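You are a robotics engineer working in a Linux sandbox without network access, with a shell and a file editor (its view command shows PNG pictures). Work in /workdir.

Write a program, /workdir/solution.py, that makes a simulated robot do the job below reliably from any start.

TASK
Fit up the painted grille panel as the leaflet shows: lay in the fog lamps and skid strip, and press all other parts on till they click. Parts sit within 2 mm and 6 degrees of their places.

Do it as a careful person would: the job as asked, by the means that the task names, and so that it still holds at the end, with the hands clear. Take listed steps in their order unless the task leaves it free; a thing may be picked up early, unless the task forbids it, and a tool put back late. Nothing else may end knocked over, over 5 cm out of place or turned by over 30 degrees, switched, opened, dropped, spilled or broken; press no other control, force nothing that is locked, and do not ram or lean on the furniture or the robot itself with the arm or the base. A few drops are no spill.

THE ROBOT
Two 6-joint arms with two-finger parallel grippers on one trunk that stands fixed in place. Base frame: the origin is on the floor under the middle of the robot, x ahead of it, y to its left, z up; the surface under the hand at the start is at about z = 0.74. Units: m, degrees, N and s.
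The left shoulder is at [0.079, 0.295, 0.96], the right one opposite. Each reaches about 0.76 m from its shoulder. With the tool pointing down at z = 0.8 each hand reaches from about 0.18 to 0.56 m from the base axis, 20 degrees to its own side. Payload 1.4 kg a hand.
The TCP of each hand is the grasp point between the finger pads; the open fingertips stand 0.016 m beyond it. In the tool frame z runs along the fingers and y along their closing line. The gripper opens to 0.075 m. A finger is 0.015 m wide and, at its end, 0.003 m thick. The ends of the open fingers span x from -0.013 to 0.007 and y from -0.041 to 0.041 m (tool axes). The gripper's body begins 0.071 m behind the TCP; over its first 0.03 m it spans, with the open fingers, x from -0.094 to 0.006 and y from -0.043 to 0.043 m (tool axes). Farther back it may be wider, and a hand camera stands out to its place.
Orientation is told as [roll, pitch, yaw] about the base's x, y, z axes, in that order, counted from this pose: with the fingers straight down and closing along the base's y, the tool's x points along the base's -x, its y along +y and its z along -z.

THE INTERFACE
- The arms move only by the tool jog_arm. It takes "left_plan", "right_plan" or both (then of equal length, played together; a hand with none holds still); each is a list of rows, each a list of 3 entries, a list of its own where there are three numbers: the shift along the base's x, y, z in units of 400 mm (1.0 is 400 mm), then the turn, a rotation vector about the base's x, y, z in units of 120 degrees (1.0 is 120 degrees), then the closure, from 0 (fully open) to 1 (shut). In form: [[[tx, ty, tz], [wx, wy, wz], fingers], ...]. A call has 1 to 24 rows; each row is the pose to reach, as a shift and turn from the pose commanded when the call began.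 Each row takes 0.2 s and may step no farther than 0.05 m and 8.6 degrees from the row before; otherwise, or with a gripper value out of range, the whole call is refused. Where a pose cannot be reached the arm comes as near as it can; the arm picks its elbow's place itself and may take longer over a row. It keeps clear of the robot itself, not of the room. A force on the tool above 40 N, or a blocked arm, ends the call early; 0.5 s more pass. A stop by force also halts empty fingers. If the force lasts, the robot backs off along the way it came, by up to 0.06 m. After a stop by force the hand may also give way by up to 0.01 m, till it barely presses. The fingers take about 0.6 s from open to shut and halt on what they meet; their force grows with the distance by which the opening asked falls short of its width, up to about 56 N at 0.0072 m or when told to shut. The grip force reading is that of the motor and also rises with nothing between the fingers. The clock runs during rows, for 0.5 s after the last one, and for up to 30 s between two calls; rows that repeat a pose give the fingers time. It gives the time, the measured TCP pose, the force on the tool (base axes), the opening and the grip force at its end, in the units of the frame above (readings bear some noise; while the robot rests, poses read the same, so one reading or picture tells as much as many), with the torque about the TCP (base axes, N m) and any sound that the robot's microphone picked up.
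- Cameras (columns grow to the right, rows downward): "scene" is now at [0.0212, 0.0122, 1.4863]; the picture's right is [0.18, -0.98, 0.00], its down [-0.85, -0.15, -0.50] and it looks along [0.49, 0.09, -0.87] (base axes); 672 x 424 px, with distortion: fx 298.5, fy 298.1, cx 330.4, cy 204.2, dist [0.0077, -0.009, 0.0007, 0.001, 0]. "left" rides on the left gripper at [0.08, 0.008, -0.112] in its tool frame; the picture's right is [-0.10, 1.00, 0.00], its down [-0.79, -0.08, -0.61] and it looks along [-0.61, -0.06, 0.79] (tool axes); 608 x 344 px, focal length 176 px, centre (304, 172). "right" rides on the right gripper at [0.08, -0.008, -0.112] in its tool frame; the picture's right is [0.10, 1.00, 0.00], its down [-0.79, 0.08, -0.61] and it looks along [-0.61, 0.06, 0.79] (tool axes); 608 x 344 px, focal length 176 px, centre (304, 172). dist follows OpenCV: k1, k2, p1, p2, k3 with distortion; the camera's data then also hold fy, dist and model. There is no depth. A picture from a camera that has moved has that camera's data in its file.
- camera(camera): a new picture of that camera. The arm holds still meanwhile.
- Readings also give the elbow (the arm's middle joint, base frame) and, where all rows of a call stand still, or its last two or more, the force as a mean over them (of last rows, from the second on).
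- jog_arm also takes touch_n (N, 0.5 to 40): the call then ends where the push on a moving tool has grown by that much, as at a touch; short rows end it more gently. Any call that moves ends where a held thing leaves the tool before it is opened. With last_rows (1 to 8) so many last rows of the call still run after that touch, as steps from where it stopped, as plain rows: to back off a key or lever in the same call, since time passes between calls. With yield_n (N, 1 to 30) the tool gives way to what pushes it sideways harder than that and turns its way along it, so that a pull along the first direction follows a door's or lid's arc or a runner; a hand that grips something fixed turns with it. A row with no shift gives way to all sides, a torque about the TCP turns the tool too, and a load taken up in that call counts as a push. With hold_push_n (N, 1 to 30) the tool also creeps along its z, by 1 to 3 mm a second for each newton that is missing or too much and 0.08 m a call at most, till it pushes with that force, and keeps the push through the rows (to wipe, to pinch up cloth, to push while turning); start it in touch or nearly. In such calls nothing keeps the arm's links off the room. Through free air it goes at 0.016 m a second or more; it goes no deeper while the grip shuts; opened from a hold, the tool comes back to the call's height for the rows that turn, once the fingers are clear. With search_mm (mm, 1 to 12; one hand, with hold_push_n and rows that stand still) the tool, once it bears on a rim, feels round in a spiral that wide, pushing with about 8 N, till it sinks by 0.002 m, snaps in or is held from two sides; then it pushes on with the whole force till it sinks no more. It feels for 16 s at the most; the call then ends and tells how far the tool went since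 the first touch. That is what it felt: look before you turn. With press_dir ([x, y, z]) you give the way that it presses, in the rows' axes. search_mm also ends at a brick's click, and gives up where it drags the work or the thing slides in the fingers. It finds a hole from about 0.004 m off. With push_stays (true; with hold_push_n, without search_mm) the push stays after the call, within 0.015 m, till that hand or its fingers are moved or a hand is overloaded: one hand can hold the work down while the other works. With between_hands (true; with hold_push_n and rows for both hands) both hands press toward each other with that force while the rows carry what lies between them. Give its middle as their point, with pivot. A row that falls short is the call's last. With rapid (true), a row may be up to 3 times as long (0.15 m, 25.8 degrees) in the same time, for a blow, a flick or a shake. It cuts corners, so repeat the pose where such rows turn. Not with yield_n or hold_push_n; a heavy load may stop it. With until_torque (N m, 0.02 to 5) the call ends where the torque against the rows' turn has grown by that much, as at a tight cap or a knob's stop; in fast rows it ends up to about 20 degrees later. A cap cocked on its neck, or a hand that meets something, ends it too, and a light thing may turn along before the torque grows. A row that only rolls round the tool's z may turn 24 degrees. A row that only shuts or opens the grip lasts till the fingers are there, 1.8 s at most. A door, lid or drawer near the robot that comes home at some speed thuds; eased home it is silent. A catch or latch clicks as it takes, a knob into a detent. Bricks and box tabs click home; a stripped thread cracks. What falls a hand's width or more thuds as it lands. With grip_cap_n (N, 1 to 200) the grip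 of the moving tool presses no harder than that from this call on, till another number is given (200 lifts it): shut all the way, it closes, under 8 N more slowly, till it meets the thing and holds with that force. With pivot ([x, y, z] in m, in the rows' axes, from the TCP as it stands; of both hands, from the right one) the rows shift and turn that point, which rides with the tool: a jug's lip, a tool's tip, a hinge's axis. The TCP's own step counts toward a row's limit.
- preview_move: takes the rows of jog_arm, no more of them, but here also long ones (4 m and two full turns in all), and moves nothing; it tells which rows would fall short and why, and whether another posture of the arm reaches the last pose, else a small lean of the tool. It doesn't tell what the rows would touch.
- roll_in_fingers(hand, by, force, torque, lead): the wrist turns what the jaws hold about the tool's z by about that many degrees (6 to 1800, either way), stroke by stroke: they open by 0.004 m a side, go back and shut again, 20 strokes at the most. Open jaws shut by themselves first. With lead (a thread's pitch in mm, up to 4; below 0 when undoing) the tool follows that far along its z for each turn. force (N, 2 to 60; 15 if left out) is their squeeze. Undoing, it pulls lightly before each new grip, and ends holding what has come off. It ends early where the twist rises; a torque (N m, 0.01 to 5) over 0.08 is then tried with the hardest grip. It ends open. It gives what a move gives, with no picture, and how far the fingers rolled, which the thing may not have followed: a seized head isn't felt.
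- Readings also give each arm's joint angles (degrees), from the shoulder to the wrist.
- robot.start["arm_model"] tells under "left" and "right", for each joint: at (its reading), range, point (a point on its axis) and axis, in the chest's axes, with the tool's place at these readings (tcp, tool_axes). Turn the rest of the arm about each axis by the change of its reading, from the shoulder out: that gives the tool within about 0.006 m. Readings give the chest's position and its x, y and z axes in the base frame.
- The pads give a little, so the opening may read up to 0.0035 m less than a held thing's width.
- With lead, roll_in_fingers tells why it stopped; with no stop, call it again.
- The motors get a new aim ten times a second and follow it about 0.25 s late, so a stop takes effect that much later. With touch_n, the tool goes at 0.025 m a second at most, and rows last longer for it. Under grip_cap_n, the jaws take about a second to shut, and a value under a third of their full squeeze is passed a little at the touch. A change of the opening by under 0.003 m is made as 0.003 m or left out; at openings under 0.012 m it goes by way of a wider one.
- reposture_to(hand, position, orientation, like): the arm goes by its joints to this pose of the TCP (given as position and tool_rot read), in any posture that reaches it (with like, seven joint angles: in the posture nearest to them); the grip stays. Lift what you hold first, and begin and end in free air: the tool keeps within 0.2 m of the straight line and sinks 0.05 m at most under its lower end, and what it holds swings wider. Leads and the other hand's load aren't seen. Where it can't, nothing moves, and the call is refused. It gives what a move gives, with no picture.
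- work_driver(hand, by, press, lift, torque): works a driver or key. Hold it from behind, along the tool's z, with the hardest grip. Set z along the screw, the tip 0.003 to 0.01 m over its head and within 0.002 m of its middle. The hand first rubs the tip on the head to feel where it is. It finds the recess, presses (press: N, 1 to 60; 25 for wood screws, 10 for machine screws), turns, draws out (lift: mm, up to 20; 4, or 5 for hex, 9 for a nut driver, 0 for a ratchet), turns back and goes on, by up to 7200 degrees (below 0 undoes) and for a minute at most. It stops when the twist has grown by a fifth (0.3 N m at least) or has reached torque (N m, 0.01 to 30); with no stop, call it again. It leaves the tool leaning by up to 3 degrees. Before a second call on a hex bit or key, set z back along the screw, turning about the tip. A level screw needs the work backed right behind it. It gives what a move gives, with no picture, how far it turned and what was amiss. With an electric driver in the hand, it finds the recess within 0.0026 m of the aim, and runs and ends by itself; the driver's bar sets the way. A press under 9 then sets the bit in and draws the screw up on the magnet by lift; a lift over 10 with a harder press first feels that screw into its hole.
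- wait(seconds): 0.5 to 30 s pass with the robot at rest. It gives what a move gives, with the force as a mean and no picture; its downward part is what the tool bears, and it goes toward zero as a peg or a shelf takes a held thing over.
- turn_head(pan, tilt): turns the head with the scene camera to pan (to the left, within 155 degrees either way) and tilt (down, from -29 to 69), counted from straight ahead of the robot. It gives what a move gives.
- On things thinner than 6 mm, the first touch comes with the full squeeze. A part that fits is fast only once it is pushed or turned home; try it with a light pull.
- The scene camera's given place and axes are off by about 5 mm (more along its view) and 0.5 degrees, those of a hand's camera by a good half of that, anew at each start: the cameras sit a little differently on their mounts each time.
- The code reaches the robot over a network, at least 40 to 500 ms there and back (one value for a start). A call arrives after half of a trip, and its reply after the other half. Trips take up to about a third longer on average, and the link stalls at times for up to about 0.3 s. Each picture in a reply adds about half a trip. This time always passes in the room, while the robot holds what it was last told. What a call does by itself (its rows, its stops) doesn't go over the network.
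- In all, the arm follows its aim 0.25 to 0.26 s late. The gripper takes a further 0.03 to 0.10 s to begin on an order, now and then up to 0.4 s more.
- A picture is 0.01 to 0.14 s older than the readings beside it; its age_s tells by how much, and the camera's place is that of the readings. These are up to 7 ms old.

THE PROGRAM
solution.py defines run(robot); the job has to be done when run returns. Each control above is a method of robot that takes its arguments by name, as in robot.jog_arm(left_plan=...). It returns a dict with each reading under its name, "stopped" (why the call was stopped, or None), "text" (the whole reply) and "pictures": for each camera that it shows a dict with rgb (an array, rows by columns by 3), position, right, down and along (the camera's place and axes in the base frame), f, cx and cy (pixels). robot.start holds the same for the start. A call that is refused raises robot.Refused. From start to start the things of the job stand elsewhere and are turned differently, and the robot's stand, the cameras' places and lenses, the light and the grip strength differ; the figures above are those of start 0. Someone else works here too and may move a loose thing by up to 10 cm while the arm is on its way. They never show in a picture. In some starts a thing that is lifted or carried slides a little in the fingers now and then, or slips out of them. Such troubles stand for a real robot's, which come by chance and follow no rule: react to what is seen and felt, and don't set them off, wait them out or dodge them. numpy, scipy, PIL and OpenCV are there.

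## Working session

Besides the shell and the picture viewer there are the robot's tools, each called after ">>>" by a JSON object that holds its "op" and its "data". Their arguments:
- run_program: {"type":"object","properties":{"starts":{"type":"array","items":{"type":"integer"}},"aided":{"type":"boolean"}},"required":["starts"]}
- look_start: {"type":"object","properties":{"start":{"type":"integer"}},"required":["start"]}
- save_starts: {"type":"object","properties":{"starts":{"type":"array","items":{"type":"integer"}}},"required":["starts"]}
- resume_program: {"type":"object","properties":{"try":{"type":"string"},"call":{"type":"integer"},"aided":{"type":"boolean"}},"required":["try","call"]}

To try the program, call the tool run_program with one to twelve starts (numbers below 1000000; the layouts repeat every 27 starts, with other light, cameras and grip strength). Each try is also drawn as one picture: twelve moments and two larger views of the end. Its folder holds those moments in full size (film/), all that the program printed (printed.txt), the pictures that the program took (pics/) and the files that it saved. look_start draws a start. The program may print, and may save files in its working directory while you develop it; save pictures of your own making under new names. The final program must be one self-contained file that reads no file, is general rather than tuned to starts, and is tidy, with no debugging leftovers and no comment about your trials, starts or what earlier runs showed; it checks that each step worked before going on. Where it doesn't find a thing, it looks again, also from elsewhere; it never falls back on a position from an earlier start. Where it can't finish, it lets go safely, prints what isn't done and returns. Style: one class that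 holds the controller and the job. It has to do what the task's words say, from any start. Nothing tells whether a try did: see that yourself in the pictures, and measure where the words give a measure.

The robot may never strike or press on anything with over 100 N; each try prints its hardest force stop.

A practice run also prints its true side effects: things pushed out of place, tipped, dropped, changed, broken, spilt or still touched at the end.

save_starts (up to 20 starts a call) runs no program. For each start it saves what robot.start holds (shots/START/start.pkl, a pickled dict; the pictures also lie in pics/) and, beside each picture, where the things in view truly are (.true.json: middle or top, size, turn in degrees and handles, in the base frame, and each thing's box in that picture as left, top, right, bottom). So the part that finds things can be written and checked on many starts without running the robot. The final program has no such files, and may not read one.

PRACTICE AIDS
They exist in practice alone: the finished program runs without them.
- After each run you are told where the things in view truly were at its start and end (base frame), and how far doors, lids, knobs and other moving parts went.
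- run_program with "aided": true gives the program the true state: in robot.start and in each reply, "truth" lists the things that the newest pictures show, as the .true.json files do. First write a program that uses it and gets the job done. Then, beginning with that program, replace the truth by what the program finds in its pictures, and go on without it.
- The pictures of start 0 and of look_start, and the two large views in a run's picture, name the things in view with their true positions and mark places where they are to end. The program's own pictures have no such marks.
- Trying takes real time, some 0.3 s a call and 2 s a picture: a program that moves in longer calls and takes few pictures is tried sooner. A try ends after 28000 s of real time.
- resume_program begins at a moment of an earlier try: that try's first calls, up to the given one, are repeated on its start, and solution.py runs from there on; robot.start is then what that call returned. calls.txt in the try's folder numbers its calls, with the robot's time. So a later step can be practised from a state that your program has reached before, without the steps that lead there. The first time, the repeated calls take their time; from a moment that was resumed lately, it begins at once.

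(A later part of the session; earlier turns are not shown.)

```bash
cd /workdir && cat dev/build.sh && cat dev/full.py && cat dev/hooks.py && cat dev/lib.py && cat dev/notice.py
```

```text
#!/bin/sh
# usage: build.sh [experiment.py]  (no argument: the final program)
cd /workdir; if [ -n "$1" ]; then cat src/[a-y]_*.py dev/hooks.py "$@" > solution.py; else cat src/[a-z]_*.py > solution.py; fi; python3 -m py_compile solution.py && wc -l solution.py
CAP=4000
def body(j): j.run(); j.take_picture('scene')


# ---- dev hooks ----
import pickle as _pk, time as _time, re as _re, traceback as _tb
np.set_printoptions(precision=1,suppress=True,linewidth=220)
_LOG=open('log.txt','w'); _REC=[]; _S=SimpleNamespace(n=0,clock=0,pic=None,fits=[],truth={},calls=0,t0=_time.time())
U=np.array([MM,MM,MM,DEG,DEG,DEG]); KINDS={k.name:k for k in LEAFLET}
def log(*a): print('%4d %6.1f'%(_S.calls,_S.clock),*a,file=_LOG,flush=True)
def rpy(T): return Rotation.from_matrix((T@FINGERS_DOWN)[:3,:3]).as_euler('xyz',degrees=True).round().astype(int)
def _things(r):
    t=r.get('truth') or []
    return t['things'] if isinstance(t,dict) else t
class Tap:
    def __init__(s,r):
        s.r=r; s.start=r.start; _S.truth=_things(r.start)
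        if len(r.start['pictures'])<3: s.start=dict(r.wait(seconds=1),pictures={c:r.camera(camera=c)['pictures'][c] for c in ('left','right')})
    def __getattr__(s,name):
        f=getattr(s.r,name)
        if name=='Refused': return f
        def g(**kw):
            if _time.time()-_S.t0>CAP: raise TimeoutError('cap')
            r=f(**kw); _S.calls+=1; _S.clock=r.get('clock',_S.clock); _S.last=r
            if name=='camera':
                _S.n+=1; _S.truth=_things(r); d=r['pictures'][kw['camera']]
                cv2.imwrite('i%03d.jpg'%_S.n,np.asarray(d['rgb'])[...,::-1],[cv2.IMWRITE_JPEG_QUALITY,97,cv2.IMWRITE_JPEG_SAMPLING_FACTOR,cv2.IMWRITE_JPEG_SAMPLING_FACTOR_444])
                _REC.append(dict(what='pic',n=_S.n,cam=kw['camera'],data={k:v for k,v in d.items() if k!='rgb'},truth=_S.truth,call=_S.calls))
            else:
                extra=[l for l in r['text'].split('\n') if l.strip() and 'joints allow' not in l and not _re.match(r'(left_|right_|chest|head|clock|truth|stops so far)',l)]
                opts={k:v for k,v in kw.items() if 'plan' not in k and k!='press_dir'}; h='left' if 'left_plan' in kw else 'right'
                if extra or r.get('stopped'): log('   ',name,opts,'F',r.get(h+'_wrist_force'),'w',r.get(h+'_gripper_width'),r.get('stopped') or '',' | '.join(extra)[:400])
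            return r
        return g
_trace=trace
def _name(shape):
    return next((k.name for k in LEAFLET+[BLOCK] if k.shape is shape),'panel' if shape is PANEL else 'palm' if shape is PALM else 'f1' if shape is FINGERS[1] else 'f-1' if shape is FINGERS[-1] else '?')
def trace(picture,belief,place,bodies,others):
    f=_trace(picture,belief,place,bodies,others)
    _REC.append(dict(what='fit',n=_S.n,name=_name(bodies[0][0]),T0=place(belief.mean),T=place(f.mean),bodies=[(_name(s),p) for s,p in bodies],others=[(_name(s),p) for s,p in others],share=f.share,length=f.length,surprise=f.surprise))
    log('      #%d fit %s share %.2f len %d surprise %.1f'%(_S.n,_REC[-1]['name'],f.share,f.length,f.surprise))
    return f
def dump(): _pk.dump(_REC,open('rec.pkl','wb'))
def truth_parts(T):
    return [SimpleNamespace(kind=KINDS[t['name']],tilt=KINDS[t['name']].tilts[0],fitted=False,pose=lying(KINDS[t['name']],*t['centre'][:2],t['yaw']*DEG,KINDS[t['name']].tilts[0])) for t in T if t['name'] in KINDS]
def true_part(j,kind,c):
    L=[t for t in _S.truth if t['name']==kind.name]
    return min(L,key=lambda t:norm(t['centre']-c)) if L else None
def true_of(j,part,pose):
    c=apply(pose,part.kind.shape.centre); t=true_part(j,part.kind,c)
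    if t is None or norm(t['centre']-c)>.15: return ''
    return 'true-ref %s yaw %d tilt %d'%((t['centre']-c)*1e3,t['yaw'],t['tilt'])
SHORT={k.name:n for k,n in zip(LEAFLET,['s4','s3','s2','s1','fog','ring','run','sens','tow','cam','radar','strip','rivet'])}
def brief(parts): return ' '.join('%s%s(%.2f,%.2f)%s%.1f'%(SHORT[p.kind.name],'/%d'%round(p.tilt/DEG) if p.tilt!=p.kind.tilts[0] else '',*middle(p)[:2],'w' if p.whole else 'p',p.worth) for p in parts)
def ang(T): return 'L%.0f/%.0f'%(np.arccos(min(-T[2,2],1))/DEG,np.arcsin(T[2,1])/DEG)
def wrap(j,name,before=None,after=None):
    f=getattr(j,name)
    def g(*a,**k):
        if before: before(*a,**k)
        r=f(*a,**k)
        if after: after(r,*a,**k)
        return r
    setattr(j,name,g)
_print=print
def print(*a,**k):
    if 'file' in k: _print(*a,**k)
    else: log('PRINT',*a)
def instrument(j):
    S=_S; S.plan=None
    def state(): return dict(panel=j.panel,parts=[(p.kind.name,p.pose,f,p.tilt) for f,L in ((True,j.fitted),(False,j.loose)) for p in L])
    def sv(r):
        cnt={SHORT[k.name]:len(of_kind(j.loose+j.fitted,k))-len(k.seats) for k in LEAFLET}
        log('SURVEY #%d'%S.n,{k:v for k,v in cnt.items() if v},'extra',len(j.sightings)-len(j.loose),'block',len(j.blocks)); log('  parts',brief(j.loose))
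        log('  truth',' '.join('%s(%.3f,%.3f,%.3f)t%d'%(SHORT.get(t['name']),*t['centre'],t['tilt']) for t in S.truth))
    wrap(j,'survey',after=sv)
    def nt(v,pic,hiding=()):
        log('  notice #%d'%S.n,brief([p for p in j.loose if p.eye is v.eye]),'| extra',brief([m[0] for m in others_than(j.sightings,j.loose) if m[0].eye is v.eye]),*(['| block',j.blocks[0].pose[:2,3]*1e3,round(heading(j.blocks[0].pose[:,0])/DEG)] if j.block_moved else []))
        _REC.append(dict(what='notice',n=S.n,pose=pic.pose,hiding=[(_name(s),p) for s,p in hiding],**state()))
    wrap(j,'notice',after=nt)
    def pl(p,*a,**k):
        S.plan=p; log('PLAN',SHORT[p.part.kind.name],p.arm.name,'cost %.0f'%p.cost,'at',p.part.pose[:2,3]*1e3,rpy(p.part.pose@p.approach),'->',rpy(p.end@p.grip),'w%.0f'%(p.width/MM),'seat' if p.seat is not None else 'STOP %s'%(p.end[:2,3]*1e3),'#%d'%S.n,true_of(j,p.part,p.part.pose))
    wrap(j,'single_out',after=pl)
    wrap(j,'sight',after=lambda r,arm,p:arm.held or log('  sight #%d'%S.n,to_vector(shift(*-PAD)@inverse(j.tool(arm))@p.pose@S.plan.approach@shift(*PAD))/U,true_of(j,p,p.pose)))
    wrap(j,'pick',after=lambda r,p:log(' picked #%d gap %.1f'%(S.n,p.arm.gap/MM),'grip',to_vector(shift(*-PAD)@j.in_hand(p.arm)@p.grip@shift(*PAD))/U,true_of(j,p.part,p.arm.taken_from)))
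    wrap(j,'check_grip',after=lambda r,arm,*a:log('  #%d at'%S.n,to_vector(inverse(S.plan.end)@j.part_pose(arm))/U,'Fz %.0f'%arm.force[2],true_of(j,arm.held,S.plan.end)))
    _steer=j.steer
    def stw(arm,w,sp):
        q0=arm.joints.copy(); c0=backward(inverse(SHOULDER[arm.name])@arm.command); r=_steer(arm,w,sp)
        _REC.append(dict(what='steer',arm=arm.name,call=S.calls,n=S.n,q0=q0,c0=c0,w=np.float32(w),c=backward(inverse(SHOULDER[arm.name])@arm.command),q=arm.joints.copy(),F=arm.force,held=bool(arm.held),by=[f.name for f in _tb.extract_stack()[-5:-1]])); return r
    j.steer=stw
    _jog=j.jog; S.F=[]
    def jg(arm,*a): _jog(arm,*a); S.F.append(round(float(norm(arm.force))))
    j.jog=jg
    wrap(j,'press',before=lambda arm:S.F.clear(),after=lambda r,arm:log('  press',SHORT[j.fitted[-1].kind.name],arm.name,ang(j.tool(arm)),S.F,'NOCLICK' if j.click_due() else 'ok'))
    wrap(j,'insert',after=lambda r,p:(log(' inserted',SHORT[p.part.kind.name]),dump()))
    wrap(j,'touch_down',after=lambda r,arm,t:setattr(S,'tz',(lowest(j.tool(arm),fingertips(arm.gap))-TABLE_Z)/MM))
    wrap(j,'feel_table',after=lambda r,arm,t:log('  felt %.1f'%S.tz,r))
    wrap(j,'take_back',after=lambda r,p:log('TAKEBACK gap %.1f'%(p.arm.gap/MM)))
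    wrap(j,'is_home',after=lambda r,p,l:p.part.kind is SKID_STRIP and log('STRIPHOME',r,to_vector(inverse(p.seat)@j.in_hand(p.arm))/U,true_of(j,p.part,p.seat)))
    wrap(j,'shove',before=lambda p,a,r:log('SHOVE',p.kind.name,a.name,rpy(r[0]),(r[2]-r[1])[:2,3]*1e3,'z %.0f'%((apply(r[0],PAD)[2]-TABLE_Z)/MM)))
    wrap(j,'pick',before=lambda p:p is not S.plan and (setattr(S,'plan',p),log('ROLL',p.arm.name,rpy(p.part.pose@p.approach),'->',rpy(p.end@p.grip),p.end[:2,3]*1e3,joints_for(p.arm,p.end@p.grip)/DEG)))
    wrap(j,'look_for',before=lambda k:log('LOOKROUND',k.name))
def run(robot):
    j=GrilleFitter(Tap(robot)); instrument(j)
    try: body(j)
    except TimeoutError: log('CAP')
    except Exception: log(_tb.format_exc()); _print(_tb.format_exc()[-500:])
    log('END fitted %d clicks %d fails %d real %.0f cpu %.0f'%(len(j.fitted),j.clicks,len(j.failures),_time.time()-_S.t0,_time.process_time())); dump()
"""dev: load the src pieces into one namespace, with a tap on trace()"""
import glob,pickle,json,time,sys,os
_src=''.join(open(f).read() for f in sorted(glob.glob('/workdir/src/[a-y]_*.py')))
_src=_src.replace("    fit.share = fit.length /","    fit.dbg=(edges,targets,weight,misfit(state),project(picture, apply(place(state), edges.points)))\n    fit.share = fit.length /")
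open('/tmp/_all.py','w').write(_src)
exec(compile(_src,'/tmp/_all.py','exec'))
np.set_printoptions(precision=2,suppress=True,linewidth=200)
def save(n,im): cv2.imwrite('/workdir/v/'+n+'.png',np.clip(im,0,255).astype(np.uint8)[...,::-1] if im.ndim==3 else im)
def toolread(r,h):
    T=shift(*r[h+'_position']); T[:3,:3]=Rotation.from_euler('xyz',r[h+'_tool_rot'],degrees=True).as_matrix(); return T@FINGERS_DOWN
def oldlog(st):
    D=f'/workdir/runs/006_start{st}'; L=pickle.load(open(D+'/log.pkl','rb'))
    for i,(t,r) in enumerate(L):
        if t.startswith('cam'): yield t,(lambda r=r:read_picture(list(pickle.load(open(D+'/'+r['pictures'],'rb')).values())[0])),L[i-1][1]
def start(st): return pickle.load(open(f'/workdir/shots/{st}/start.pkl','rb'))
def truth(st): return json.load(open(f'/workdir/shots/{st}/pics/000_scene.true.json'))['things']
def draw(pic,fits,box=None,z=2,size=None):
    if box is None: box=(0,0,pic.rgb.shape[1],pic.rgb.shape[0])
    x0,y0,x1,y1=[int(v) for v in box]
    if size: z=size/(x1-x0)
    M=np.array([[z,0,(0.5-x0)*z-.5],[0,z,(0.5-y0)*z-.5]])
    im=cv2.warpAffine(pic.rgb,M,(int(round((x1-x0)*z)),int(round((y1-y0)*z))),flags=cv2.INTER_CUBIC).clip(0,255).astype(np.uint8)
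    for f in fits:
        if not hasattr(f,'dbg'): continue
        e,t,w,r,px=f.dbg
        for p,ww,rr,w0 in zip(px,w,r,e.weight):
            q=M@[*p,1]; cv2.circle(im,(int(q[0]*16),int(q[1]*16)),12,(0,255,0) if abs(rr)<1 and ww>.3*w0 else (255,0,0),-1,cv2.LINE_AA,4)
    return im
def grid(ims,n):
    ims=list(ims)+[np.zeros_like(ims[0])]*(-len(ims)%n)
    return np.vstack([np.hstack(ims[i:i+n]) for i in range(0,len(ims),n)])
KINDS={k.name:k for k in LEAFLET}
def truth_parts(T):
    out=[]
    for t in T:
        k=KINDS.get(t['name'])
        if k: out.append(SimpleNamespace(kind=k,tilt=k.tilts[0],pose=lying(k,*t['centre'][:2],t['yaw']*DEG,k.tilts[0]),seat=None))
    return out
def rpy(T): return Rotation.from_matrix((T@FINGERS_DOWN)[:3,:3]).as_euler('xyz',degrees=True).round().astype(int)
SHAPES={k.name:k.shape for k in LEAFLET+[BLOCK]}; SHAPES.update({'panel':PANEL,'palm':PALM,'f1':FINGERS[1],'f-1':FINGERS[-1]})
class Rec:
    def __init__(s,name):
        s.d='/workdir/runs/'+name; s.R=pickle.load(open(s.d+'/rec.pkl','rb')); s.pics={r['n']:r for r in s.R if r['what']=='pic'}; s.fits=[r for r in s.R if r['what']=='fit']
    def pic(s,n): return read_picture(dict(s.pics[n]['data'],rgb=cv2.imread(s.d+'/i%03d.jpg'%n)[...,::-1]))
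def bod(L): return [(SHAPES[n],p) for n,p in L if n in SHAPES]
def asfit(pic,f,key='T'):
    e=outline(pic,moved(f[key],bod(f['bodies'])),bod(f['others'])); px=project(pic,e.points)
    return SimpleNamespace(dbg=(e,px,e.weight,0*e.weight,px))
def label(im,t): im=np.ascontiguousarray(im); cv2.putText(im,str(t),(3,14),0,.45,(255,255,0),1,cv2.LINE_AA); return im
def crop(pic,f,fits,half=45,size=300,t=''):
    c=project(pic,apply(f['T'],bod(f['bodies'])[0][0].centre)); c=np.clip(c,30,[578,314]); return label(draw(pic,fits,(c[0]-half,c[1]-half,int(c[0]-half)+2*half,int(c[1]-half)+2*half),size=size),t)
def plot(series,w=300,h=200,t='',lim=None):
    im=np.full((h,w,3),255,np.uint8); A=np.vstack([np.column_stack(s) for s in series]); lo,hi=(A.min(0),A.max(0)) if lim is None else np.array(lim,float)
    for s,c in zip(series,[(200,0,0),(0,0,220),(0,150,0),(200,120,0),(0,0,0),(150,0,150)]*9):
        P=((np.column_stack(s)-lo)/(hi-lo+1e-9)*[w-20,-(h-36)]+[10,h-16]).astype(np.int32); cv2.polylines(im,[P],False,c,1,cv2.LINE_AA)
        for p in P: cv2.circle(im,tuple(int(v) for v in p),2,c,-1)
    cv2.putText(im,'%s y %.2f..%.2f'%(t,lo[1],hi[1]),(3,12),0,.4,(0,0,0),1,cv2.LINE_AA); cv2.putText(im,'x %.2f..%.2f'%(lo[0],hi[0]),(3,h-3),0,.4,(0,0,0),1,cv2.LINE_AA); im[:,-1]=0; im[-1]=0; return im
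def picjoints(R,n):
    h=R.pics[n]['cam']; st=int(R.d.split('start')[1])%27; r=start(st)
    mount=inverse(toolread(r,h))@read_picture(r['pictures'][h]).pose
    T=read_picture(dict(R.pics[n]['data'],rgb=np.zeros((2,2,3)))).pose@inverse(mount)
    return h,T,backward(inverse(SHOULDER[h])@T)
exec(open('/workdir/dev/lib.py').read())
SHORT={k.name:n for k,n in zip(LEAFLET,['s4','s3','s2','s1','fog','ring','run','sens','tow','cam','radar','strip','rivet'])}
def brief(parts): return ' '.join('%s%s(%.3f,%.3f)%s%.1f'%(SHORT[p.kind.name],'/%d'%round(p.tilt/DEG) if p.tilt!=p.kind.tilts[0] else '',*middle(p)[:2],'w' if p.whole else 'p',p.worth) for p in parts)
def replay(R,n):
    e=next(r for r in R.R if r['what']=='notice' and r['n']==n); p=R.pic(n); p.pose=e['pose']
    fitted=[SimpleNamespace(kind=KINDS[k],pose=T) for k,T,f,t in e['parts'] if f]
    view=lay_out(p,[(PANEL,e['panel']),*bodies_of(fitted),(PLATFORM,shift()),*bod(e['hiding'])])
    kinds=[k for k in LEAFLET for _ in range(len(k.seats)-len(of_kind(fitted,k)))]
    return e,p,view,kinds
def topim(p,view,found=(),bulky=None,box=(100,700,200,1000)):
    im=sample(p.rgb,project(p,apply(inverse(p.pose),MAP_POINTS))); im[~view.seen]*=.45
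    if bulky is not None: im[bulky&grown(~bulky,.002)]=(255,0,0)
    im=im.clip(0,255).astype(np.uint8)
    for m in found:
        k=hull_of([m[0].covered]); im[grown(k,.002)&~k]=(0,255,0)
    return im[box[0]:box[1],box[2]:box[3]][::-1,::-1]
if __name__=='__main__':
    ims=[]
    for a in sys.argv[1:]:
        r,ns=a.split(':'); R=Rec(r)
        for n in map(int,ns.split(',')):
            e,p,view,kinds=replay(R,n); bulky=set_aside_bulky(view); found=find_things(view,[k for k in LEAFLET if any(k is x for x in kinds)])
            print(r,n,brief([m[0] for m in found])); ims.append(label(topim(p,view,found,bulky),'%s #%d'%(r[9:],n)))
    z=float(os.environ.get('Z',.8)); save('a',cv2.resize(grid(ims,int(os.environ.get('C',2))),None,fx=z,fy=z,interpolation=cv2.INTER_AREA))
```

```bash
cd /workdir && cat src/a_core.py src/b_shapes.py
```

```text
"""Fits up the grille panel: finds each part, takes it, sets it in its place and presses it home."""
import re
from copy import deepcopy
from types import SimpleNamespace

import cv2
import numpy as np
from scipy.optimize import linear_sum_assignment
from scipy.spatial import ConvexHull
from scipy.spatial.transform import Rotation

MM = 0.001
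DEG = np.pi / 180
TABLE_Z = 0.74
PANEL_Z = 0.774


# Poses are 4 x 4 matrices; most helpers also take stacks of them.

def shift(x=0.0, y=0.0, z=0.0):
    offset = np.stack(np.broadcast_arrays(x, y, z), -1)
    pose = np.tile(np.eye(4), offset.shape[:-1] + (1, 1))
    pose[..., :3, 3] = offset
    return pose


def turn(axis, angle):
    i, j = {"x": (1, 2), "y": (2, 0), "z": (0, 1)}[axis]
    pose = np.tile(np.eye(4), np.shape(angle) + (1, 1))
    pose[..., i, i] = pose[..., j, j] = np.cos(angle)
    pose[..., j, i] = np.sin(angle)
    pose[..., i, j] = -np.sin(angle)
    return pose


def to_pose(vector):
    """Pose from a shift and a rotation vector."""
    vector = np.asarray(vector, float)
    pose = shift(vector[..., 0], vector[..., 1], vector[..., 2])
    pose[..., :3, :3] = Rotation.from_rotvec(vector[..., 3:]).as_matrix()
    return pose


def to_vector(pose):
    return np.concatenate([pose[..., :3, 3], Rotation.from_matrix(pose[..., :3, :3]).as_rotvec()], -1)


def inverse(pose):
    return np.linalg.inv(pose)


def apply(pose, points):
    points = np.asarray(points, float)
    if points.ndim == 1:
        return pose[..., :3, :3] @ points + pose[..., :3, 3]
    return points @ np.swapaxes(pose[..., :3, :3], -1, -2) + pose[..., None, :3, 3]


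def norm(vectors):
    return np.linalg.norm(vectors, axis=-1)


def difference(pose, origin):
    """The shift and the rotation vector that lead from one pose to another."""
    return np.concatenate([(pose - origin)[..., :3, 3], to_vector(pose @ inverse(origin))[..., 3:]], -1)


# The arm. Joints: azimuth, shoulder, elbow, wrist pitch, wrist swing, roll.

SHOULDER = {"left": shift(0.06, 0.3, 0.96), "right": shift(0.06, -0.3, 0.96)}
FINGERS_DOWN = turn("y", np.pi)
WRIST_TO_TOOL = shift(-0.044, 0, -0.1663) @ FINGERS_DOWN
SHOULDER_OFFSET, UPPER_ARM, FOREARM, FOREARM_BEND, WRIST_LINK = 0.02, 0.264, 0.25224, 13.76 * DEG, 0.074
JOINT_LOW = np.array([-140, -60, 27, -86, -80, -117]) * DEG
JOINT_HIGH = np.array([140, 115, 165, 86, 80, 117]) * DEG
FRICTION = np.array([0.17, 0.33, 0.26, 0.15, 0.19, 0.16]) * DEG
STIFFNESS = np.array([80, 80, 80, 10, 10, 10])


def forward(joints):
    """Tool pose in the shoulder's frame."""
    azimuth, shoulder, elbow, pitch, swing, roll = np.moveaxis(joints, -1, 0)
    return (turn("z", azimuth) @ shift(x=SHOULDER_OFFSET) @ turn("y", shoulder) @ shift(z=UPPER_ARM)
            @ turn("y", elbow - FOREARM_BEND) @ shift(z=FOREARM) @ turn("y", pitch + FOREARM_BEND - np.pi)
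            @ shift(z=-WRIST_LINK) @ turn("x", swing) @ turn("z", roll) @ WRIST_TO_TOOL)


def backward(pose):
    """Joint angles for a tool pose in the shoulder's frame; the elbow is straight if it is too far."""
    wrist = pose @ inverse(WRIST_TO_TOOL)
    azimuth = np.arctan2(wrist[..., 1, 3], wrist[..., 0, 3])
    wrist = turn("z", -azimuth) @ wrist
    lean = np.arctan2(wrist[..., 0, 2], wrist[..., 2, 2])
    swing = -np.arcsin(np.clip(wrist[..., 1, 2], -1, 1))
    roll = np.arctan2(wrist[..., 1, 0], wrist[..., 1, 1])
    out = wrist[..., 0, 3] + WRIST_LINK * np.sin(lean) - SHOULDER_OFFSET
    up = wrist[..., 2, 3] + WRIST_LINK * np.cos(lean)
    bend = np.arccos(np.clip((out**2 + up**2 - UPPER_ARM**2 - FOREARM**2) / (2 * UPPER_ARM * FOREARM), -1, 1))
    shoulder = np.arctan2(out, up) - np.arctan2(FOREARM * np.sin(bend), UPPER_ARM + FOREARM * np.cos(bend))
    elbow = bend + FOREARM_BEND
    return np.stack([azimuth, shoulder, elbow, lean + np.pi - shoulder - elbow, swing, roll], -1)


def limited(joints):
    """Joint angles brought within their limits. An elbow that is too straight bends without lowering the hand."""
    bending = np.maximum(JOINT_LOW[2] - joints[..., 2:3], 0)
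    return np.clip(joints + bending * [0, -0.49, 1, -0.51, 0, 0], JOINT_LOW, JOINT_HIGH)


def yielding(joints, point=(0, 0, 0.015)):
    """How far each joint gives for a newton that pushes a point of the tool along x, along y and up."""
    places = apply(forward(joints[..., None, :] + 1e-5 * np.eye(7, 6)), point).swapaxes(-1, -2)
    return (places[..., :6] - places[..., 6:]) / 1e-5 / STIFFNESS


# What is estimated for each arm: how it differs from its readings, and the pose of the part it deals with.

OFFSETS, BASE, MOUNT, GIVE, LOCAL, PART = (slice(6 * k, 6 * k + 6) for k in range(6))
LOCAL_SIGMA = np.array([0.09, 0.07, 0.09, 0.17, 0.15, 0.2]) * DEG
GIVE_MEAN = np.array([0.13, 0.045, 0.045, 0.4, 0.17, 0.09]) * DEG
STATE_SIGMA = np.concatenate([np.array([1, 2, 2, 3.5, 1.5, 3.5]) * DEG, [16 * MM, 9 * MM, 9 * MM], [0.7 * DEG] * 3,
                              [2 * MM, 2.5 * MM, 3.5 * MM], [0.35 * DEG] * 3, 0.6 * GIVE_MEAN, LOCAL_SIGMA, [MM] * 6])


def true_joints(arm, states, joints):
    """Joint angles for their readings, with offsets, sag under gravity and play in the gears."""
    _, shoulder, elbow, pitch, _, _ = np.moveaxis(joints, -1, 0)
    upper, fore = UPPER_ARM * np.sin(shoulder), FOREARM * np.sin(shoulder + elbow - FOREARM_BEND)
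    hand = apply(forward(joints * [0, 1, 1, 1, 1, 1]), [-0.025, 0, -0.09])
    at_wrist = 6.2 * WRIST_LINK * np.sin(shoulder + elbow + pitch)
    at_wrist += 6.9 * (hand[..., 0] - SHOULDER_OFFSET - upper - fore)
    at_elbow = at_wrist + 20.3 * fore
    loads = np.stack(np.broadcast_arrays(arm.play, at_elbow + 32.6 * upper, at_elbow, at_wrist,
                                         -np.tanh(hand[..., 1] / 0.007), 0), -1)
    actual = joints + states[..., OFFSETS] + states[..., LOCAL] + states[..., GIVE] * loads
    actual[..., 3] += states[..., GIVE][..., 5] * np.tanh(at_wrist / 0.1)
    return actual


def true_tool(arm, states, joints):
    return SHOULDER[arm.name] @ to_pose(states[..., BASE]) @ forward(true_joints(arm, states, joints))


def joints_for(arm, poses):
    """The joint readings at which the tool truly has these poses in the room."""
    joints = wanted = backward(inverse(SHOULDER[arm.name] @ to_pose(arm.belief.mean[BASE])) @ poses)
    for _ in range(2):
        joints = joints + wanted - true_joints(arm, arm.belief.mean, joints)
    return joints


def new_belief(sigma):
    return SimpleNamespace(mean=np.zeros(len(sigma)), cov=np.diag(np.square(sigma)))


def loosen(belief, block, sigma, keep=0.0):
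    """Keeps only a share of what is known about a block of the state and adds new doubt."""
    belief.mean[block] *= keep
    belief.cov[block] *= keep
    belief.cov[:, block] *= keep
    belief.cov[block, block] += np.diag(np.square(sigma))


def root_of(belief):
    return np.linalg.cholesky(belief.cov + 1e-14 * np.eye(len(belief.mean)))


def adjust(belief, misfit, sigma, start=None, outlier=np.inf, shared=0.0):
    """The belief after learning that misfit(state) is zero, within sigma and an error shared by all entries."""
    root, size = root_of(belief), len(belief.mean)
    place = np.append(np.zeros(size) if start is None else np.linalg.solve(root, start - belief.mean), 0)
    for _ in range(3):
        state = belief.mean + root @ place[:size]
        values = misfit(np.vstack([state, state + 1e-3 * root.T]))
        slopes = np.vstack([(values[1:] - values[0]) / 1e-3, np.full(values.shape[1], shared)])
        errors = values[0] + shared * place[size]
        weighted = slopes / np.square(sigma) / (1 + (errors / outlier) ** 2) ** 2
        information = weighted @ slopes.T + np.eye(size + 1)
        place -= np.linalg.solve(information, weighted @ errors + place)
    return SimpleNamespace(mean=belief.mean + root @ place[:size], surprise=norm(place),
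                           cov=root @ inverse(information)[:size, :size] @ root.T)


def nudged(pose, about, vector):
    """A pose after a small shift and a turn about a point."""
    return shift(*about) @ to_pose(vector) @ shift(*-about) @ pose


# Shapes are unions of convex solids of one colour each, given in millimetres.

WOOD, BLACK, BLUE, GREY, WHITE, CHROME = range(6)
PALETTE = np.array([[200, 150, 80], [25, 25, 28], [75, 145, 190], [145, 145, 148], [225, 225, 225], [140, 140, 140.0]])


def prism(outline, low, high):
    return np.array([(x, y, z) for x, y in outline for z in (low, high)], float)


def oblong(length, width, x=0.0, y=0.0, corner=0.0):
    angles = (np.arange(4)[:, None] + np.linspace(0, 1, 4 if corner else 1)) * np.pi / 2
    centres = np.array([[1, 1], [-1, 1], [-1, -1], [1, -1]]) * [length / 2 - corner, width / 2 - corner] + [x, y]
    return (centres[:, None] + corner * np.stack([np.cos(angles), np.sin(angles)], -1)).reshape(-1, 2)


def circle(diameter, x=0.0, y=0.0):
    angles = np.arange(24) * 15 * DEG
    return 0.5035 * diameter * np.stack([np.cos(angles), np.sin(angles)], -1) + [x, y]


def opening(outline, level=0.0):
    """A hole, as the dark patch that it makes in a face."""
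    return prism(outline, level, level + 0.05), BLACK


def make_shape(traced, plain=()):
    """Face planes of all solids, and sample points along the edges of those that are traced in pictures."""
    planes, samples, corners = [], [], []
    for index, (points, colour) in enumerate([*traced, *plain]):
        hull = ConvexHull(np.asarray(points) * MM)
        planes.append(np.unique(hull.equations.round(7), axis=0))
        corners.append(hull.points[hull.vertices])
        for face, side in np.argwhere(hull.neighbors > np.arange(len(hull.neighbors))[:, None]):
            normals = hull.equations[[face, hull.neighbors[face, side]], :3]
            first, last = hull.points[np.delete(hull.simplices[face], side)]
            if index < len(traced) and normals[0] @ normals[1] < 0.9999 and norm(last - first) > 0.3 * MM:
                count = int(np.ceil(norm(last - first) / (3 * MM)))
                step = (last - first) / count
                samples += [[*(first + (k + 0.5) * step), *step, *normals.ravel(), colour] for k in range(count)]
    samples, points = np.reshape(samples, (-1, 13)), np.vstack(corners)
    centre = (points.min(0) + points.max(0)) / 2
    return SimpleNamespace(planes=np.vstack(planes), starts=np.cumsum([0] + [len(p) for p in planes[:-1]]),
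                           colours=np.array([colour for _, colour in [*traced, *plain]]), solids=corners,
                           corners=points, centre=centre, radius=norm(points - centre).max(),
                           points=samples[:, :3], steps=samples[:, 3:6], faces=samples[:, 6:12].reshape(-1, 2, 3),
                           paint=samples[:, 12].astype(int))


def make_finger(sections, side):
    """Each section: z, back x, front x, inner y and outer y, counted from the gripping face."""
    rings = [[(back, side * inner, z), (front, side * inner, z),
              (front, side * outer, z), (back, side * (inner + 1), z)]
             for z, back, front, inner, outer in sections]
    pieces = [(a + b, BLACK) for a, b in zip(rings, rings[1:])]
    return make_shape(pieces[:-1], pieces[-1:])


FINGER_SECTIONS = [(16.9, -5, 5.9, 0.15, 2.7), (5, -15.9, 6.3, 0.15, 4.5), (-10.8, -29.9, 6.5, 1, 7.2),
                   (-46.3, -58.9, 6.3, 2.6, 22.3), (-66, -72, 6.3, 3, 30)]
FINGERS = {side: make_finger(FINGER_SECTIONS, side) for side in (1, -1)}
PALM = make_shape([], [(prism(oblong(104, 104, -42), -170, -62), BLACK)])

PANEL_OUTLINE = [(-206, -105), (206, -105), (240, -20), (240, 97), (232, 105), (-232, 105), (-240, 97), (-240, -20)]
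PANEL_HOLES = [[(-83.9, -21.85), (83.9, -21.85), (137.3, 93.3), (-137.3, 93.3)], oblong(300.8, 24.8, 0, -82),
               circle(48.4, -186, 6), circle(48.4, 186, 6), oblong(62.2, 10, -188, 72), oblong(62.2, 10, 188, 72),
               circle(17.3, -124, -30), circle(17.3, 124, -30), oblong(36.3, 16.4, -60, -44),
               oblong(20.2, 16.4, 0, -44), circle(22.4, 60, -44)]
RIM_LEVEL = -0.7  # the rounded rims show a little below the panel's top
PANEL_CLAMPS = [(prism(oblong(length, width, x, 110), -34, top), GREY)
                for x in (-175, 175) for length, width, top in ((50, 20, -22), (32, 20, 3), (10, 10, 9))]
PANEL = make_shape([opening(hole, RIM_LEVEL) for hole in PANEL_HOLES],
                   [(prism(PANEL_OUTLINE, -34, RIM_LEVEL), BLUE)] + PANEL_CLAMPS)


def round_solid(*levels):
    """A turned body from (diameter, height) pairs."""
    return np.array([(x, y, z) for diameter, z in levels for x, y in circle(diameter)])


def make_ring():
    points = round_solid((57, 0), (57, 17.5), (43, 17.5), (43, 14), (48.5, 0)).reshape(5, -1, 3)
    return make_shape([(points[:, [k - 1, k]].reshape(-1, 3), BLACK) for k in range(points.shape[1])])


def make_slat(length):
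    top = np.vstack([prism(oblong(length, 11), 12, 12.5), prism(oblong(length - 3, 8), 13, 14)])
    return make_shape([(top, CHROME)], [(prism(oblong(length - 0.1, 10.9), 0, 12), WOOD)])


def make_plug(stub, sunk, head, height):
    """A painted cap on a stub. Its wall mirrors what is round it."""
    return make_shape([(prism(circle(stub), 0, sunk), BLACK),
                       (round_solid((head - 1, height - 1.8), (head - 4, height)), BLUE)],
                      [(prism(circle(head - 1.1), sunk, height - 1.8), WOOD)])


def make_kind(name, shape, seats, width, sunk, stub, length=0, clicks=True, spots=(0,), tilts=(0,), falls=(), lean=0):
    """A kind of part. Its origin is the middle of its underside, and x runs along it.

    seats: the places of its origin on the panel; width: across the jaws; sunk: how much of it the fingers must
    leave free; stub: how far it goes in; length: none for round parts; spots: where along x it may be pressed;
    tilts: the ways it lies on the table, turned about x; falls: the same once it has been knocked over;
    lean: how far it may lean about x as it goes in.
    """
    return SimpleNamespace(name=name, shape=shape, seats=[shift(*np.multiply(seat, MM)) for seat in seats],
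                           width=width * MM, sunk=sunk * MM, stub=stub * MM, length=length * MM,
                           clicks=clicks, spots=np.multiply(spots, MM), height=shape.corners[:, 2].max(),
                           tilts=np.multiply(tilts, DEG), falls=np.multiply(falls, DEG),
                           leans=turn("x", np.arange(-lean, lean + 1, 4) * DEG),
                           turns=turn("z", np.arange(0, 360, 180 if length else 15) * DEG))


RIVET_PLACES = (-120, -40, 40, 120)
SLATS = [make_kind(name + " chrome slat", make_slat(162 + 26 * k), [(0, 28 * k - 6, -2)], 12, 4, 7, 162 + 26 * k,
                   spots=range(-60, 61, 15), lean=28)
         for k, name in enumerate(["shortest", "short", "long", "longest"])]
FOG_LAMP = make_kind("fog lamp", make_shape(
    [(prism(circle(48), 0, 27), BLACK)],
    [(prism(circle(42), 27, 27.5), CHROME), (round_solid((31, 28), (24, 36)), WHITE)]),
    [(-186, 6, -16), (186, 6, -16)], 48, 16, 16, clicks=False)
LAMP_RING = make_kind("lamp ring", make_ring(), [(-186, 6, 0), (186, 6, 0)], 57, 3, 12)
RUNNING_LAMP = make_kind("running lamp", make_shape(
    [(prism(oblong(61, 9), 0, 8), BLACK), (prism(oblong(72, 16, corner=4), 7.5, 16), BLACK),
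     (prism(oblong(68, 12, corner=3), 16, 19), WHITE)]), [(-188, 72, -8), (188, 72, -8)], 16, 8, 8, 72, falls=(78,))
SENSOR = make_kind("parking sensor", make_plug(16.4, 12, 21.6, 21), [(-124, -30, -12), (124, -30, -12)], 22, 12, 12,
                   falls=(77, 180))
TOWING_COVER = make_kind("towing eye cover", make_plug(21.4, 8, 30.6, 17), [(60, -44, -8)], 31, 8, 8)
FRONT_CAMERA = make_kind("front camera", make_shape(
    [(prism(oblong(19.6, 15.4), 0, 11), BLACK), (prism(oblong(26, 22, corner=2), 11, 21.2), GREY)],
    [(round_solid((13, 21), (13, 24), (4, 27)), CHROME)]),
    [(0, -44, -11)], 22, 11, 11, 26, tilts=(90, 73.5), falls=(0, 158))
RADAR_COVER = make_kind("radar cover", make_shape(
    [(prism(oblong(35.4, 15.4), 0, 8), BLACK), (prism(oblong(45.6, 23.4, corner=3), 8.3, 15), BLACK),
     (np.vstack([prism(oblong(44, 22, corner=3), 15, 15.3), prism(oblong(40, 18), 15, 17)]), CHROME)]),
    [(-60, -44, -8)], 24, 8, 8, 46)
SKID_STRIP = make_kind("skid strip", make_shape(
    [(prism(oblong(300, 24), 0, 12), GREY)] + [opening(circle(7.5, x), 12) for x in RIVET_PLACES]),
    [(0, -82, -3)], 24, 3, 3, 300, clicks=False)
RIVET = make_kind("push rivet", make_shape(
    [(round_solid((4.6, 0), (6.3, 1), (6.3, 20)), BLACK),
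     (round_solid((15.7, 19.3), (15.7, 25.3), (12.5, 27), (7, 28)), BLACK)]),
    [(x, -82, -10.5) for x in RIVET_PLACES], 16, 19, 19.5, tilts=(75,), falls=(180,))
LEAFLET = [*SLATS[::-1], FOG_LAMP, LAMP_RING, RUNNING_LAMP, SENSOR, TOWING_COVER, FRONT_CAMERA, RADAR_COVER,
           SKID_STRIP, RIVET]
BLOCK = make_kind("block", make_shape([(prism(oblong(94, 94), 0, 23), WOOD)]), [], 94, 0, 0, 94)  # with a margin
```

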